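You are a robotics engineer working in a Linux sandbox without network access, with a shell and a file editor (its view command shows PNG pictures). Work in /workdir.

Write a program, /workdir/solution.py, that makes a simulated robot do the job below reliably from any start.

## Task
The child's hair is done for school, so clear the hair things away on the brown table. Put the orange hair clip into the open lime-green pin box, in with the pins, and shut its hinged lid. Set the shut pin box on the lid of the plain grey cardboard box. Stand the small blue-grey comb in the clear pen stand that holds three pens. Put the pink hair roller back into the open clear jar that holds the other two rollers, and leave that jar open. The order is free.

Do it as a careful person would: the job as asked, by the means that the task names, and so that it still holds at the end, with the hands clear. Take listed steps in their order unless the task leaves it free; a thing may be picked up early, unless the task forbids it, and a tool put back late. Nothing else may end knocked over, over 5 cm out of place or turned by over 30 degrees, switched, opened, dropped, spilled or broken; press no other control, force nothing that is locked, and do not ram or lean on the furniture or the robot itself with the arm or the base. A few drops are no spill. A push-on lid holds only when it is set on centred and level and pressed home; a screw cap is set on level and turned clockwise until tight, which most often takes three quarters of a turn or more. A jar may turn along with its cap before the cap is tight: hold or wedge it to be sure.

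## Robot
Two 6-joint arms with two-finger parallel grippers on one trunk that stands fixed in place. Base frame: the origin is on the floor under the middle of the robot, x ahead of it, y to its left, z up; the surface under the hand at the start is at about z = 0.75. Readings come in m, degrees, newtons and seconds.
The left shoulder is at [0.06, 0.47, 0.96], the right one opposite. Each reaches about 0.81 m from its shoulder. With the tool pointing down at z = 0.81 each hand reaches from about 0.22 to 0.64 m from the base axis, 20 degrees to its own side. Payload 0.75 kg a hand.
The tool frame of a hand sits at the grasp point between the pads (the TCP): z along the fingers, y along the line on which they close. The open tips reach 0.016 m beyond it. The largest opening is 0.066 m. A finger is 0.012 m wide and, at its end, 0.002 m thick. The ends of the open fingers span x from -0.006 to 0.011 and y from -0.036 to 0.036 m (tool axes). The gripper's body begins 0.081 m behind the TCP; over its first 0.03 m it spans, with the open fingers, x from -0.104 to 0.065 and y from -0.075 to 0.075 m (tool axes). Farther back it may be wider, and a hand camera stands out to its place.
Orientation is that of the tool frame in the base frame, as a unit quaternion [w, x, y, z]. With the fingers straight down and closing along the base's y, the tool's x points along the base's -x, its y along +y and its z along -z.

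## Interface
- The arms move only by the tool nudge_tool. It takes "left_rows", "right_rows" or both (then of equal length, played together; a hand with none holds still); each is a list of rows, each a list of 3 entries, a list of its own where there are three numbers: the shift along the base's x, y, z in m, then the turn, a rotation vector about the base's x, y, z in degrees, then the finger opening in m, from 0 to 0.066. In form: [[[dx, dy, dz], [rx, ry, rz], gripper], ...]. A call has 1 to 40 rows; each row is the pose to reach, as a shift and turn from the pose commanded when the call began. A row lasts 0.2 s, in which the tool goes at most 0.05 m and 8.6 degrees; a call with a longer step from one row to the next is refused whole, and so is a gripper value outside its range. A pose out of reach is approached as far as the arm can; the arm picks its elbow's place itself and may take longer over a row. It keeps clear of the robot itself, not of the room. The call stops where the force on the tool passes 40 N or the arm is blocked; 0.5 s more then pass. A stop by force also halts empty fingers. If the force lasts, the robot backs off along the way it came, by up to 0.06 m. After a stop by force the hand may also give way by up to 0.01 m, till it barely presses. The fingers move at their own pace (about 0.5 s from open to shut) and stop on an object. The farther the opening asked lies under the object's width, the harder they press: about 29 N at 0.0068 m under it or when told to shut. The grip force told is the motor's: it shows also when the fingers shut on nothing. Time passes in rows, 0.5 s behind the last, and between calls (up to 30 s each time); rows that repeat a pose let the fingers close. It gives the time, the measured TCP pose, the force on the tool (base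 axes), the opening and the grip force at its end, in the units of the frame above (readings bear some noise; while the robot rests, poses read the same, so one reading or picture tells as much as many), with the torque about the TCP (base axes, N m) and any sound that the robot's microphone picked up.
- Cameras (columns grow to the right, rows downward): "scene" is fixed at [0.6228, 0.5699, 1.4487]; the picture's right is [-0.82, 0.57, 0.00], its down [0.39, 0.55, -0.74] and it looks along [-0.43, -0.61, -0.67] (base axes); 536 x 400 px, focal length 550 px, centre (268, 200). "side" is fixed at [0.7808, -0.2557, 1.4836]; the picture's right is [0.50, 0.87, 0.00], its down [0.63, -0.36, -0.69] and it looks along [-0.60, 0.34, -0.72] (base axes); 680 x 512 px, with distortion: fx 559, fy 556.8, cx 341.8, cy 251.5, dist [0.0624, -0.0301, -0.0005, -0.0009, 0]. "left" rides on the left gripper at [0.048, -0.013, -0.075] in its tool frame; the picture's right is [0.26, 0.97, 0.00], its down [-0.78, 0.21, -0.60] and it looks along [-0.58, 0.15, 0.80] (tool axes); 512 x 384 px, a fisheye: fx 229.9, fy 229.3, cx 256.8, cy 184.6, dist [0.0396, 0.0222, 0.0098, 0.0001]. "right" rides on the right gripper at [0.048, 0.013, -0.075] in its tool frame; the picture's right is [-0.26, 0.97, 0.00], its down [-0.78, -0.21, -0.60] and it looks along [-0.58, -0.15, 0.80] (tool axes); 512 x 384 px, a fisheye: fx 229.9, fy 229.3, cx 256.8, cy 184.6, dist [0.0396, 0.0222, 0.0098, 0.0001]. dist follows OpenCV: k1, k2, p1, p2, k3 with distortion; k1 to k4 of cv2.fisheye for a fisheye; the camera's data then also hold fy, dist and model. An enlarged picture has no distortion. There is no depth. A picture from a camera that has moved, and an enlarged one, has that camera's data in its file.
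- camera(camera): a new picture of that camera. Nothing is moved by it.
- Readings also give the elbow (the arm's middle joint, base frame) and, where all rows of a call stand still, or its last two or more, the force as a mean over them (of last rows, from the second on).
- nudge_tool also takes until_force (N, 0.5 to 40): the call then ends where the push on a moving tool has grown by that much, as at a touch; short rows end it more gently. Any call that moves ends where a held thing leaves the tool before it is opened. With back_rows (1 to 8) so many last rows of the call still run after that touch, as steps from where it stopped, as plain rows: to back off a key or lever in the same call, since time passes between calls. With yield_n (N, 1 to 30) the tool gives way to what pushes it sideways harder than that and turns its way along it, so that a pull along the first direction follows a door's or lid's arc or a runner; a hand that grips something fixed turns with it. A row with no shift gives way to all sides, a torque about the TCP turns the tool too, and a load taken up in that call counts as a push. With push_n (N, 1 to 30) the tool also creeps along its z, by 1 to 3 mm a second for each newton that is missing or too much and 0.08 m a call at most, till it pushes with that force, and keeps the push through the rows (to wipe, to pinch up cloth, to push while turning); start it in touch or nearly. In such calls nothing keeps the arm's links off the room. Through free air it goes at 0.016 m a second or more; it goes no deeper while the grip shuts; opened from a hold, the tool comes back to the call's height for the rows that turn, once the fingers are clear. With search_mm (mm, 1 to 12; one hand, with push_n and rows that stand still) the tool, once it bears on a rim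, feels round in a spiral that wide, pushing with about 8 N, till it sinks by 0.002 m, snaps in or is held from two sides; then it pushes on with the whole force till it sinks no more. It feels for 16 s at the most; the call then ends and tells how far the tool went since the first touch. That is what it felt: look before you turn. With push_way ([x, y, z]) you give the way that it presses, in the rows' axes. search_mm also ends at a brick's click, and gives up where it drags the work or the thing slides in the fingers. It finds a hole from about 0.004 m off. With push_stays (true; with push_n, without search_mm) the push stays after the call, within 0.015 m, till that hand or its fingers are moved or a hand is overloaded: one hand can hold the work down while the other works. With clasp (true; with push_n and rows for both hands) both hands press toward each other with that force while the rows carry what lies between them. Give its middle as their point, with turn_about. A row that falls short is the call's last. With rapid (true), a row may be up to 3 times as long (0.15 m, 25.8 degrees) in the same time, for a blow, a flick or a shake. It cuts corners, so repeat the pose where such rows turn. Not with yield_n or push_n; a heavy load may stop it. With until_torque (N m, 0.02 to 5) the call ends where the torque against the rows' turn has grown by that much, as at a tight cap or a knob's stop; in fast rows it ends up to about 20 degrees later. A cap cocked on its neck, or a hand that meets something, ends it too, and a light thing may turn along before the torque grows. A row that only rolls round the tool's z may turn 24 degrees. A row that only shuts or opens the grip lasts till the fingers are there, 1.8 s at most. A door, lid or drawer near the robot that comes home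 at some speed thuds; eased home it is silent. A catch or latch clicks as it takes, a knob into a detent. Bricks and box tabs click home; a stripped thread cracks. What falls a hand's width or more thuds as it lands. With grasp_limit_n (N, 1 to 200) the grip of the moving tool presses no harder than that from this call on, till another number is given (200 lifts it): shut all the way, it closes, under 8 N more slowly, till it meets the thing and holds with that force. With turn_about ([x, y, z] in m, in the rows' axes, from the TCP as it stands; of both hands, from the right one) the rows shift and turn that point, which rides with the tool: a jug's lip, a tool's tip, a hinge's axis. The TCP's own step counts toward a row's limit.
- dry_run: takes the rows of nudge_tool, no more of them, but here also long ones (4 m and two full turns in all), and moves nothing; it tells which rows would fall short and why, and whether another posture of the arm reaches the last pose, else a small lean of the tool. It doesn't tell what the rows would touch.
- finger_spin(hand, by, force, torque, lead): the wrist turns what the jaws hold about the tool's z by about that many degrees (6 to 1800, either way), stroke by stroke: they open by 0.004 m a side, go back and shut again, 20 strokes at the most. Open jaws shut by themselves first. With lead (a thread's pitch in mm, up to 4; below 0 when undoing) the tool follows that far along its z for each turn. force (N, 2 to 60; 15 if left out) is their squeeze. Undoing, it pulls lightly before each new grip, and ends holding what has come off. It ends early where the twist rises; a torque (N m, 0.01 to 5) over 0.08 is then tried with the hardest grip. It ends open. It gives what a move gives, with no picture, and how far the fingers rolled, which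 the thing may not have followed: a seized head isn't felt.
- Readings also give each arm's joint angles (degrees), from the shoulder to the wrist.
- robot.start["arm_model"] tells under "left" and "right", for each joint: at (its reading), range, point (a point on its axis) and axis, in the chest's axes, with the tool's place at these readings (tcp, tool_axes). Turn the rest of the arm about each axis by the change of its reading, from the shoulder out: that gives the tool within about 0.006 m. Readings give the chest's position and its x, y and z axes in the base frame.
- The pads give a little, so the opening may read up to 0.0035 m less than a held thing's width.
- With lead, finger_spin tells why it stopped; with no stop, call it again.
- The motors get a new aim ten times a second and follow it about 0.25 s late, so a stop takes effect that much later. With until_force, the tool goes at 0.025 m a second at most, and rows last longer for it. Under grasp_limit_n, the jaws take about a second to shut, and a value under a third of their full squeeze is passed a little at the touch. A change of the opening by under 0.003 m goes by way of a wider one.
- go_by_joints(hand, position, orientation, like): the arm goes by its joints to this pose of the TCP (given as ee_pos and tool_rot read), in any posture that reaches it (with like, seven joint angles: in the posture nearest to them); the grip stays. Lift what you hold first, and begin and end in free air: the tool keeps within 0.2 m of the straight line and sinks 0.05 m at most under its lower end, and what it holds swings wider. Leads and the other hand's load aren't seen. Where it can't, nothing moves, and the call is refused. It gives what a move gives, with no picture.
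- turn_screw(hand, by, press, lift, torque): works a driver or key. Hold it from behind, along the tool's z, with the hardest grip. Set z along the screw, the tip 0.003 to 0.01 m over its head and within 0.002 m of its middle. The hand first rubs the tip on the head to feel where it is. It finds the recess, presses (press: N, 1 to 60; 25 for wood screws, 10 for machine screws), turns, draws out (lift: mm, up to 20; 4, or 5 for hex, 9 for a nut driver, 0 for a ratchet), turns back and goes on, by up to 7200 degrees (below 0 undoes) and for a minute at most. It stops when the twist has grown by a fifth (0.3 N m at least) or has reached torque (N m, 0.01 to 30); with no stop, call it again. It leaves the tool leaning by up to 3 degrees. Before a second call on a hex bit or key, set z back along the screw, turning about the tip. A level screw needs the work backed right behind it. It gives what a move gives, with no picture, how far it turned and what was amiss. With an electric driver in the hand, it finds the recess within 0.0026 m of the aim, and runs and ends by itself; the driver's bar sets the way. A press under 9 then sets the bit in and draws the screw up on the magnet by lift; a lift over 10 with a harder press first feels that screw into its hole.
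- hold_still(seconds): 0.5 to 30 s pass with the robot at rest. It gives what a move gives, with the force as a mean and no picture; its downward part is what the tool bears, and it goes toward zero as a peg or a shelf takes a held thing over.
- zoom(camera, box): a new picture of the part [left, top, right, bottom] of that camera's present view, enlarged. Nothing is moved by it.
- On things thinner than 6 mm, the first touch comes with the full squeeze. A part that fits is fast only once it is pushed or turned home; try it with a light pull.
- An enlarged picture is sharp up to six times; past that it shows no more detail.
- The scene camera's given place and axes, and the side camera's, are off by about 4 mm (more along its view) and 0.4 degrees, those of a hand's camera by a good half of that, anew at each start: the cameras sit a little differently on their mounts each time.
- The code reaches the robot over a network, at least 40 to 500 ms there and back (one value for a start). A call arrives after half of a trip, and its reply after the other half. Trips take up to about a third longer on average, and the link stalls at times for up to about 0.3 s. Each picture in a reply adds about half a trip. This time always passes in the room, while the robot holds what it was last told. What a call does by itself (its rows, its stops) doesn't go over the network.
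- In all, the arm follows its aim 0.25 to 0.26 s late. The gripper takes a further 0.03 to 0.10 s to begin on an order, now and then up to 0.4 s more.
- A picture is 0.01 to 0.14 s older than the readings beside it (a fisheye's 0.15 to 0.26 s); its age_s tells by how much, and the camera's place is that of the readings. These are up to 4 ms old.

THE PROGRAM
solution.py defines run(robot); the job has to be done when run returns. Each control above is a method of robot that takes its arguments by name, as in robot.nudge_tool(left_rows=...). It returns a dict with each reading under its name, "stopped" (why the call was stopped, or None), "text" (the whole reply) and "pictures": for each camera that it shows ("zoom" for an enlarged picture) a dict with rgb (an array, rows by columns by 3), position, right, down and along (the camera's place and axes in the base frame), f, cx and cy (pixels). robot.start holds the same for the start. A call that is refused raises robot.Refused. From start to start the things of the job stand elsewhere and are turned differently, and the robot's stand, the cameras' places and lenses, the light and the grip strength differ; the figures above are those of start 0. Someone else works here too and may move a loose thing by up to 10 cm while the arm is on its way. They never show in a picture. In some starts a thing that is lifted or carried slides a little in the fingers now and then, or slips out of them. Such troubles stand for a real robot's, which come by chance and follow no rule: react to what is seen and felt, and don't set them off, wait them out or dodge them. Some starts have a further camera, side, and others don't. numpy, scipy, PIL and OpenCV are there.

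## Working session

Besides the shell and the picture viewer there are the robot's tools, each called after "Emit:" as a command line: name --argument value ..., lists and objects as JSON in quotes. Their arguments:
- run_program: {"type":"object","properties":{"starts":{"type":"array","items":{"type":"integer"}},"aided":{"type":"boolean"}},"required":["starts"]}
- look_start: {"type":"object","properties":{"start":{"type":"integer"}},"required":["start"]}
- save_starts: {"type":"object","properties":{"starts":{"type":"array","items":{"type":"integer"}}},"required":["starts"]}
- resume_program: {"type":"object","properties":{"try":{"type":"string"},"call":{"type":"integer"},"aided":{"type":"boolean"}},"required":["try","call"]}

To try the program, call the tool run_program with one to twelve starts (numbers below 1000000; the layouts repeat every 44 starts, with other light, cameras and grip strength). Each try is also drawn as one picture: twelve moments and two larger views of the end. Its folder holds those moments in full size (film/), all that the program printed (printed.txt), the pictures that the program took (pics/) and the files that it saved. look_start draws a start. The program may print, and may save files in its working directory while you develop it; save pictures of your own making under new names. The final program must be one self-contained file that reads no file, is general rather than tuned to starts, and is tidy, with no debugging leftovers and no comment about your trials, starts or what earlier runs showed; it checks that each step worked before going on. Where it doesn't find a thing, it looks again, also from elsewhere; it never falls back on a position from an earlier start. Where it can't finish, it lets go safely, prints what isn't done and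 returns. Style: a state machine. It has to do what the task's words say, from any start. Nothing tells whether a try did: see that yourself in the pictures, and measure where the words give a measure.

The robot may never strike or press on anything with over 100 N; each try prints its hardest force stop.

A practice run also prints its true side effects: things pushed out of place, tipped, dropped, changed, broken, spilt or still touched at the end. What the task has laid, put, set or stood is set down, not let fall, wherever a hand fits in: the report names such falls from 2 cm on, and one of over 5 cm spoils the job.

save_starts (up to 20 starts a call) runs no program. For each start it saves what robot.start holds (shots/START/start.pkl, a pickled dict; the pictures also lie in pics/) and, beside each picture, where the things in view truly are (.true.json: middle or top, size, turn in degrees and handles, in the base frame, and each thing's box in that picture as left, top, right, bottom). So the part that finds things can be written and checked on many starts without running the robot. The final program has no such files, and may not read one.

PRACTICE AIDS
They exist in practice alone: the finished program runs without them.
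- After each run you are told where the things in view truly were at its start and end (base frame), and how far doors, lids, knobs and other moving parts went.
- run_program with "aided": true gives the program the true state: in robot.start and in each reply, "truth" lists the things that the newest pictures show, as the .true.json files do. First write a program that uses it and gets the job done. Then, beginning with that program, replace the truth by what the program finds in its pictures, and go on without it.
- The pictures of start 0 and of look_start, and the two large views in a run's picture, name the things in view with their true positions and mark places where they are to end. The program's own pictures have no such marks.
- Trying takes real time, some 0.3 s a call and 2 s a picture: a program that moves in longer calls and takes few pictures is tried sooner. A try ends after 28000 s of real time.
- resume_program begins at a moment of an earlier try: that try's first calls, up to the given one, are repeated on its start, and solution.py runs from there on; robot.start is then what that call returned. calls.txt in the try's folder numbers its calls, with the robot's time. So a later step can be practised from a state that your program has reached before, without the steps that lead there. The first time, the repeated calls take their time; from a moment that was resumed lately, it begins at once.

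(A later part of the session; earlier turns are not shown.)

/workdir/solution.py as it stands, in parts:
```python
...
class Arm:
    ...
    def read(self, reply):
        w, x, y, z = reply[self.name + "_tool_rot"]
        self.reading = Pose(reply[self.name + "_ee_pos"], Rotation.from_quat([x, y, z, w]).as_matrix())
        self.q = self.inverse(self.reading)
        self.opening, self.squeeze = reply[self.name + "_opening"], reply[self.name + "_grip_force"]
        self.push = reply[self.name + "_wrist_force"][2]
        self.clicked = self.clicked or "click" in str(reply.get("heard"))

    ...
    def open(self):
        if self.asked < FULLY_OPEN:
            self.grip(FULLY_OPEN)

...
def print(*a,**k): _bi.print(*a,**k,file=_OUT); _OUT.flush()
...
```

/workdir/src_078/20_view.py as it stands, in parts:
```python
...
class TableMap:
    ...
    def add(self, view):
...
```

```bash
cd /workdir/dev; python3 build.py; cp ../solution.py ../clean_079.py; cd ..; python3 -m pyflakes solution.py 2>&1 | head; python3 - <<'E'
import ast,re,collections
s=open('/workdir/solution.py').read()
t=ast.parse(s)
names=set()
for n in ast.walk(t):
    if isinstance(n,(ast.FunctionDef,ast.ClassDef)): names.add(n.name)
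for n in t.body:
    if isinstance(n,ast.Assign):
        for x in n.targets:
            for y in ast.walk(x):
                if isinstance(y,ast.Name): names.add(y.id)
for n in sorted(names):
    if len(re.findall(r'\b'+n+r'\b',s))<2: print('unused',n)
print(len(s.splitlines()))
E
awk 'length>120' solution.py; cat src/10_base.py src/20_view.py
```

```text
python3.13: No module named pyflakes
unused __getitem__
unused __len__
unused __matmul__
2285
"""Clears the hair things away: roller into the jar, comb into the pen stand, clip into the pin box, which is then
shut and set on the grey box.

The hand cameras are placed by matching the table's wood grain to a map made at the start, which also teaches each
arm how far its readings are off. Things are found by fitting their outlines to the pictures. Grasps and places are
chosen by cost, for reach and for room. The state machine at the end of the file runs

    survey -> choose -> pick -> deliver -> verify -> choose -> ... -> finish

with shut and drag in place of pick and deliver where a step needs them, and recover after any trouble.
"""

import copy
import itertools
from collections import Counter, namedtuple

import cv2
import numpy as np
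from scipy.linalg import block_diag
from scipy.ndimage import binary_fill_holes, gaussian_filter1d, minimum_filter1d
from scipy.sparse import csr_matrix
from scipy.sparse.csgraph import dijkstra
from scipy.spatial import cKDTree
from scipy.spatial.transform import Rotation

TABLE = 0.75
UP = np.array([0.0, 0.0, 1.0])
DOWNWARD = np.diag([-1.0, 1.0, -1.0])
RAD = np.pi / 180


class Trouble(Exception):
    """A step did not work out; the state machine decides what to try next."""


# ---------------------------------------------------------------- geometry

def turn(axis, angle):
    """Rotation matrices about coordinate axis 0, 1 or 2, for any array of angles."""
    angle = np.asarray(angle, float)
    i, j = (axis + 1) % 3, (axis + 2) % 3
    R = np.zeros(angle.shape + (3, 3))
    R[..., axis, axis] = 1
    R[..., i, i] = R[..., j, j] = np.cos(angle)
    R[..., j, i] = np.sin(angle)
    R[..., i, j] = -R[..., j, i]
    return R


def from_rotvec(v):
    return Rotation.from_rotvec(v).as_matrix()


def to_rotvec(R):
    return Rotation.from_matrix(R).as_rotvec()


def wrap(angle):
    return (angle + np.pi) % (2 * np.pi) - np.pi


def norm(v):
    return np.linalg.norm(v, axis=-1)


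def unit(v):
    return v / (norm(v)[..., None] + 1e-12)


def blur(image, sigma):
    return cv2.GaussianBlur(image, (0, 0), sigma)


def grid(*axes):
    """Every combination of the given values, one a row."""
    return np.stack(np.meshgrid(*axes, indexing="ij"), -1).reshape(-1, len(axes)).astype(float)


class Pose:
    """A rigid transform, or an array of them."""

    def __init__(self, p=(0, 0, 0), R=np.eye(3)):
        p, R = np.asarray(p, float), np.asarray(R, float)
        shape = np.broadcast_shapes(p.shape[:-1], R.shape[:-2])
        self.p, self.R = np.broadcast_to(p, shape + (3,)), np.broadcast_to(R, shape + (3, 3))

    def __matmul__(self, other):
        return Pose(self.p + (self.R @ other.p[..., None])[..., 0], self.R @ other.R)

    def __getitem__(self, index):
        return Pose(self.p[index], self.R[index])

    def __len__(self):
        return len(self.p)

    def inv(self):
        R = self.R.swapaxes(-1, -2)
        return Pose(-(R @ self.p[..., None])[..., 0], R)

    def apply(self, points):
        return points @ self.R.swapaxes(-1, -2) + self.p[..., None, :]

    def shifted(self, by):
        return Pose(self.p + by, self.R)

    def nudged(self, step):
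        """Shifted by step[:3] and turned about its own origin by the rotation vector step[3:]."""
        return Pose(self.p + step[..., :3], from_rotvec(step[..., 3:]) @ self.R)

    def step_to(self, other):
        return np.concatenate([other.p - self.p, to_rotvec(other.R @ self.R.swapaxes(-1, -2))], -1)

    @property
    def yaw(self):
        return np.arctan2(self.R[..., 1, 0], self.R[..., 0, 0])


def standing(x, y, yaw=0.0, z=TABLE):
    return Pose(np.stack(np.broadcast_arrays(x, y, z), -1), turn(2, yaw))


def upright(pose):
    return abs(pose.R[2, 2]) > 0.7


def pose_spread(metres, degrees):
    """The covariance of a pose that is so uncertain in every direction."""
    return np.diag(np.repeat([metres, degrees * RAD], 3) ** 2)


def kalman(x, P, H, innovation, noise):
    gain = P @ H.T @ np.linalg.inv(H @ P @ H.T + noise)
    P = P - gain @ H @ P
    return x + gain @ innovation, (P + P.T) / 2


# ---------------------------------------------------------------- pictures

class View:
    """A picture with its lens and its camera's pose."""

    def __init__(self, picture):
        self.rgb = picture["rgb"]
        u, _, vt = np.linalg.svd(np.array([picture[k] for k in ("right", "down", "along")], float).T)
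        self.pose = Pose(picture["position"], u @ vt)
        self.f = np.array([picture["f"], picture.get("fy", picture["f"])], float)
        self.c = np.array([picture["cx"], picture["cy"]], float) - 0.5
        self.lens = picture.get("model")
        self.k = np.array(picture.get("dist", ()), float)
        self.hidden = np.zeros(self.rgb.shape[:2], np.uint8)
        self.wood, self.cues = None, {}
        # For a hand's picture: the arm's joint positions, and whether the picture matched the table's map.
        self.q, self.located = None, False

    def at(self, pose):
        view = copy.copy(self)
        view.pose = pose
        return view

    def pixels(self, X):
        """Pixels of points given in the camera's frame."""
        if self.lens == "fisheye":
            r = np.hypot(X[..., 0], X[..., 1]) + 1e-12
            t = np.minimum(np.arctan2(r, X[..., 2]), 1.6)
            u = X[..., :2] * (t * np.polyval(np.r_[self.k[::-1], 1], t * t) / r)[..., None]
        else:
            u = X[..., :2] / np.maximum(X[..., 2:], 1e-4)
            if self.lens:
                k1, k2, p1, p2, k3 = self.k
                x, y = np.clip(u[..., 0], -1.2, 1.2), np.clip(u[..., 1], -1.2, 1.2)
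                r2 = x * x + y * y
                g = 1 + r2 * (k1 + r2 * (k2 + r2 * k3))
                u = np.stack([x * g + 2 * p1 * x * y + p2 * (r2 + 2 * x * x),
                              y * g + p1 * (r2 + 2 * y * y) + 2 * p2 * x * y], -1)
        return u * self.f + self.c

    def project(self, points):
        return self.pixels((points - self.pose.p) @ self.pose.R)

    def sample(self, image, points):
        """The image's values where a 2-d array of world points is seen, zero outside it."""
        px = np.clip(self.project(points), -1e4, 1e4).astype(np.float32)
        return cv2.remap(image, px[..., 0], px[..., 1], cv2.INTER_LINEAR)

    def hide(self, points):
        """Marks the outline of these points as covered."""
        px = self.project(points[(points - self.pose.p) @ self.pose.R[:, 2] > 0.002])
        if len(px) > 2:
            cv2.fillConvexPoly(self.hidden, cv2.convexHull(np.int32(np.clip(px, -3000, 3000))), 1)
        self.cues.pop(View.shown, None)

    def find_wood(self):
        """The table's typical colour in this picture, against which all colours are judged."""
        spots = grid(np.arange(0.25, 0.7, 0.006), np.arange(-0.3, 0.4, 0.006), [TABLE]).reshape(75, -1, 3)
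        colours = self.sample(blur(self.rgb, 1) * (1 - self.hidden[..., None]), spots).reshape(-1, 3)
        colours = np.float32(colours[colours.min(1) > 25])
        self.wood = np.float32([125, 97, 82])
        if len(colours) > 50:
            by_redness = colours[np.argsort(colours[:, 0] / colours[:, 1])]
            self.wood = np.median(by_redness[int(0.55 * len(colours)):int(0.85 * len(colours))], 0)

    def relative(self, smooth=0.6):
        """Red, green and blue, each relative to the table's."""
        if self.wood is None:
            self.find_wood()
        return (blur(self.rgb.astype(np.float32), smooth) + 1) / self.wood

    def tones(self, smooth=0.6):
        """Log brightness, red over green and green over blue."""
        L = np.log(self.relative(smooth))
        return L.mean(-1), L[..., 0] - L[..., 1], L[..., 1] - L[..., 2]

    def shown(self):
        return 1 - cv2.dilate(self.hidden, np.ones((3, 3), np.uint8))

    def cue(self, function):
        """A function of the whole picture, worked out once."""
        if function not in self.cues:
            self.cues[function] = np.float32(function(self))
        return self.cues[function]

    def bare(self):
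        """Pixels that look like the bare table."""
        light, rg, gb = self.tones()
        return (light > -0.55) & (light < 0.45) & (rg > -0.16) & (rg < 0.22) & (np.abs(gb) < 0.15) & (self.hidden == 0)


class TableMap:
    """A top view of the table's wood grain; matching a picture to it tells where its camera truly is."""

    ORIGIN = np.array([0.1, -0.55])
    SHAPE = (850, 1200)
    CELL = 0.001

    def __init__(self):
        self.total = np.zeros(self.SHAPE, np.float32)
        self.weight = np.zeros(self.SHAPE, np.float32)
        self.grain = np.zeros(self.SHAPE, np.float32)
        self.top = np.zeros(self.SHAPE, np.uint8)
        self.random = np.random.default_rng(0)

    def _window(self, view):
        height = view.pose.p[2] - TABLE
        middle = view.pose.p[:2] + view.pose.R[:2, 2] * height
        reach = min(0.1 + 1.2 * height, 0.3 + 0.15 * height)
        low, high = (np.clip((middle + s * reach - self.ORIGIN) / self.CELL, lo, np.array(self.SHAPE) - 60 + lo)
                     .astype(int) // 2 * 2 for s, lo in ((-1, 0), (1, 60)))
        return slice(low[0], high[0]), slice(low[1], high[1])

    @staticmethod
    def _texture(view):
        bare = cv2.erode(view.bare().astype(np.uint8), np.ones((3, 3), np.uint8), borderValue=0)
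        grey = np.log(view.rgb.astype(np.float32) @ np.float32([0.4, 0.45, 0.15]) + 5)
        return np.dstack([grey, bare.astype(np.float32)])

    def _cells(self, window):
        xs, ys = (self.ORIGIN[i] + self.CELL * np.arange(window[i].start, window[i].stop) for i in (0, 1))
        return grid(xs, ys, [TABLE]).reshape(len(xs), len(ys), 3)

    def _flatten(self, view, texture, window):
        """The picture's grain on the map's cells: band-passed, of even contrast, with its weight."""
        points = self._cells(window)
        grey, bare = view.sample(texture, points).transpose(2, 0, 1)
        footprint = ((points - view.pose.p) ** 2).sum(-1) / (view.pose.p[2] - TABLE) / view.f[0]
        mask = ((bare > 0.99) & (footprint < 0.004)).astype(np.float32)
        wide = blur(mask, 5)
        grain = blur(grey * mask, 1) / (blur(mask, 1) + 1e-4) - blur(grey * mask, 5) / (wide + 1e-4)
        mask *= wide > 0.5
        contrast = np.sqrt(blur(grain * grain * mask, 7.5) / (blur(mask, 7.5) + 1e-4) + 0.008 ** 2)
        weight = (mask / (1 + (footprint / 0.0018) ** 2)).astype(np.float32)
        return (np.clip(grain / contrast, -3, 3) * mask).astype(np.float32), weight, points

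    def add(self, view):
        grain, weight, points = self._flatten(view, self._texture(view), tuple(slice(0, n) for n in self.SHAPE))
        brown = view.sample(np.float32(view.bare() & (view.tones(1.5)[1] > -0.07)), points) > 0.9
        brown = cv2.morphologyEx(np.uint8(brown & (weight > 0)), cv2.MORPH_OPEN, np.ones((13, 13), np.uint8))
        _, labels, stats, _ = cv2.connectedComponentsWithStats(brown)
        if len(stats) < 2:
            return
        large = np.isin(labels, 1 + np.flatnonzero(stats[1:, 4] > 0.25 * stats[1:, 4].max()))
        top = cv2.fillConvexPoly(np.zeros(self.SHAPE, np.uint8), cv2.convexHull(cv2.findNonZero(np.uint8(large))), 1)
        cv2.fillConvexPoly(self.top, cv2.convexHull(cv2.findNonZero(self.top | top)), 1)
        weight *= cv2.erode(top, np.ones((7, 7), np.uint8))
        self.total += grain * weight
        self.weight += weight
        self.grain = self.total / (self.weight + 0.1)

    def covers(self, spots, margin):
        """Which spots lie on the table's top, that far from its edge."""
        inside = cv2.distanceTransform(self.top, cv2.DIST_L2, 3) * self.CELL
        i, j = np.clip((spots - self.ORIGIN) / self.CELL, 0, np.array(self.SHAPE) - 1).astype(int).T
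        return inside[i, j] > margin

    def _search(self, view, texture, spread):
        """The likeliest camera pose, from the match scores of many small patches."""
        window = self._window(view)
        grain, weight, points = (a[::2, ::2] for a in self._flatten(view, texture, window))
        half, far = 10, 28
        padded = np.pad(self.grain[::2, ::2], far + half)
        scores, centres = [], []
        for i in range(half, grain.shape[0] - half, half + 2):
            for j in range(half, grain.shape[1] - half, half + 2):
                patch = np.s_[i - half:i + half + 1, j - half:j + half + 1]
                if (weight[patch] > 0).mean() < 0.5:
                    continue
                a, b, size = window[0].start // 2 + i, window[1].start // 2 + j, 2 * (far + half) + 1
                score = cv2.matchTemplate(padded[a:a + size, b:b + size], grain[patch] * weight[patch], cv2.TM_CCORR)
                score[[0, -1]] = score[:, [0, -1]] = 0
                scores.append(cv2.resize(score, None, fx=2, fy=2, interpolation=cv2.INTER_CUBIC))
                centres.append(points[i, j])
        if len(scores) < 8:
            return view.pose
        scores, centres = np.array(scores), np.float32(centres)
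        rays = np.float32(centres - view.pose.p).T

        def rate(steps):
            d = np.float32(from_rotvec(steps[:, 3:])) @ rays
            eye = np.float32(view.pose.p + steps[:, :3])
            run = (TABLE - eye[:, 2:]) / np.minimum(d[:, 2], -1e-3)
            u, v = (np.clip((eye[:, k:k + 1] + d[:, k] * run - centres[:, k]) / self.CELL + 2 * far + 1,
                            0, 4 * far + 1).astype(np.int32) for k in (0, 1))
            return scores[np.arange(len(scores)), u, v].sum(1)

        tries = 6 if np.trace(spread[3:, 3:]) > (1.5 * RAD) ** 2 else 1
        steps = self.random.multivariate_normal(np.zeros(6), spread, (tries, 5000))
        rating, steps = np.concatenate([rate(s) for s in steps]), steps.reshape(-1, 6)
        height = view.pose.p[2] - TABLE
        for keep, kids, scale in ((50 * tries, 20, 1), (25 * tries, 30, 0.7), (10 * tries, 50, 0.4), (10, 100, 0.2)):
            steps = steps[np.argsort(-rating)[:keep]]
            noise = self.random.normal(size=(keep, kids, 6)) * [0.002, 0.002, 0.003, 0.012, 0.012, 0.012] * scale
            noise[..., :2] += noise[..., [4, 3]] * [0.9 * height, -0.9 * height]
            noise[:, 0] = 0
            steps = steps[:, None] + noise
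            rating = rate(steps.reshape(-1, 6)).reshape(keep, kids)
            steps, rating = steps[np.arange(keep), rating.argmax(1)], rating.max(1)
        return view.pose.nudged(steps[rating.argmax()])

    def _equations(self, grain, known, weight, points, eyes):
        """The normal equations for the moves of the cameras at these places that make two top views agree."""
        agree = blur(grain * known, 8) / np.sqrt(blur(grain * grain, 8) * blur(known * known, 8) + 1e-3)
        w = weight * cv2.erode(np.uint8(weight > 0), np.ones((3, 3), np.uint8)) * np.clip(agree, 0, 1) ** 2
        use = w > 0.01
        use[1::2] = False
        (gx, gy), columns = (g[use] / self.CELL for g in np.gradient((known + grain) / 2)), []
        for sign, d in zip((1, -1), points[use] - np.array(eyes)[:, None]):
            g = sign * np.stack([gx, gy, -(gx * d[:, 0] + gy * d[:, 1]) / d[:, 2]], -1)
            columns += [g, np.cross(d, g)]
        slopes = np.hstack(columns)
        weighted = slopes.T * w[use] / 4 * (use.sum() >= 1000)
        return weighted @ slopes, weighted @ (grain - known)[use]

    def _align(self, view, texture):
        """Dense alignment; gives the pose, its covariance and how well the grain agrees."""
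        window = self._window(view)
        known, trust = self.grain[window], self.weight[window] / (self.weight[window] + 0.3)
        for _ in range(10):
            grain, weight, points = self._flatten(view, texture, window)
            H, pull = self._equations(grain, known, weight * trust, points, [view.pose.p])
            if np.linalg.eigvalsh(H)[0] <= 0:
                return view.pose, None, 0.0
            step = np.linalg.solve(H, pull)
            view = view.at(view.pose.nudged(step))
            if norm(step[:3]) < 2e-4 and norm(step[3:]) < 1e-3:
                break
        w = weight * (trust > 0.2)
        match = (grain * known * w).sum() / np.sqrt((grain * grain * w).sum() * (known * known * w).sum() + 1e-9)
        return view.pose, np.linalg.inv(H), match

    def adjust(self, views, expected, spread):
        """Moves all the cameras, from poses expected with this joint covariance, until their pictures agree."""
        x, y, width, height = cv2.boundingRect(self.top)
        window, textures = np.s_[y:y + height, x:x + width], [self._texture(view) for view in views]
        top, points = cv2.erode(self.top, np.ones((7, 7), np.uint8))[window], self._cells(window)
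        for _ in range(12):
            layers = [self._flatten(view, texture, window)[:2] for view, texture in zip(views, textures)]
            H = np.linalg.inv(spread)
            pull = H @ np.concatenate([view.pose.step_to(pose) for view, pose in zip(views, expected)])
            for (i, (grain, weight)), (j, (known, trust)) in itertools.combinations(enumerate(layers), 2):
                both = np.r_[6 * i:6 * i + 6, 6 * j:6 * j + 6]
                part, tug = self._equations(grain, known, top * weight * trust / (weight + trust + 1e-6), points,
                                            [views[i].pose.p, views[j].pose.p])
                H[np.ix_(both, both)] += part
                pull[both] += tug
            steps = np.linalg.solve(H, pull).reshape(-1, 6)
            for view, step in zip(views, steps):
                view.pose = view.pose.nudged(step)
            if np.abs(steps[:, :3]).max() < 0.0003:
                break

    def locate(self, view, spread):
        """The camera's true pose and its covariance, or None where the grain doesn't match."""
        texture = self._texture(view)
        best = (None, None, 0.45)
        for widen in (1.5, 2.5, 4):
            rough = self._search(view, texture, widen * (spread + pose_spread(0.001, 0.3)))
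            found = self._align(view.at(rough), texture)
            if found[2] > best[2]:
                best = found
            if best[2] > 0.6:
                break
        return None if best[0] is None else best[:2]
```

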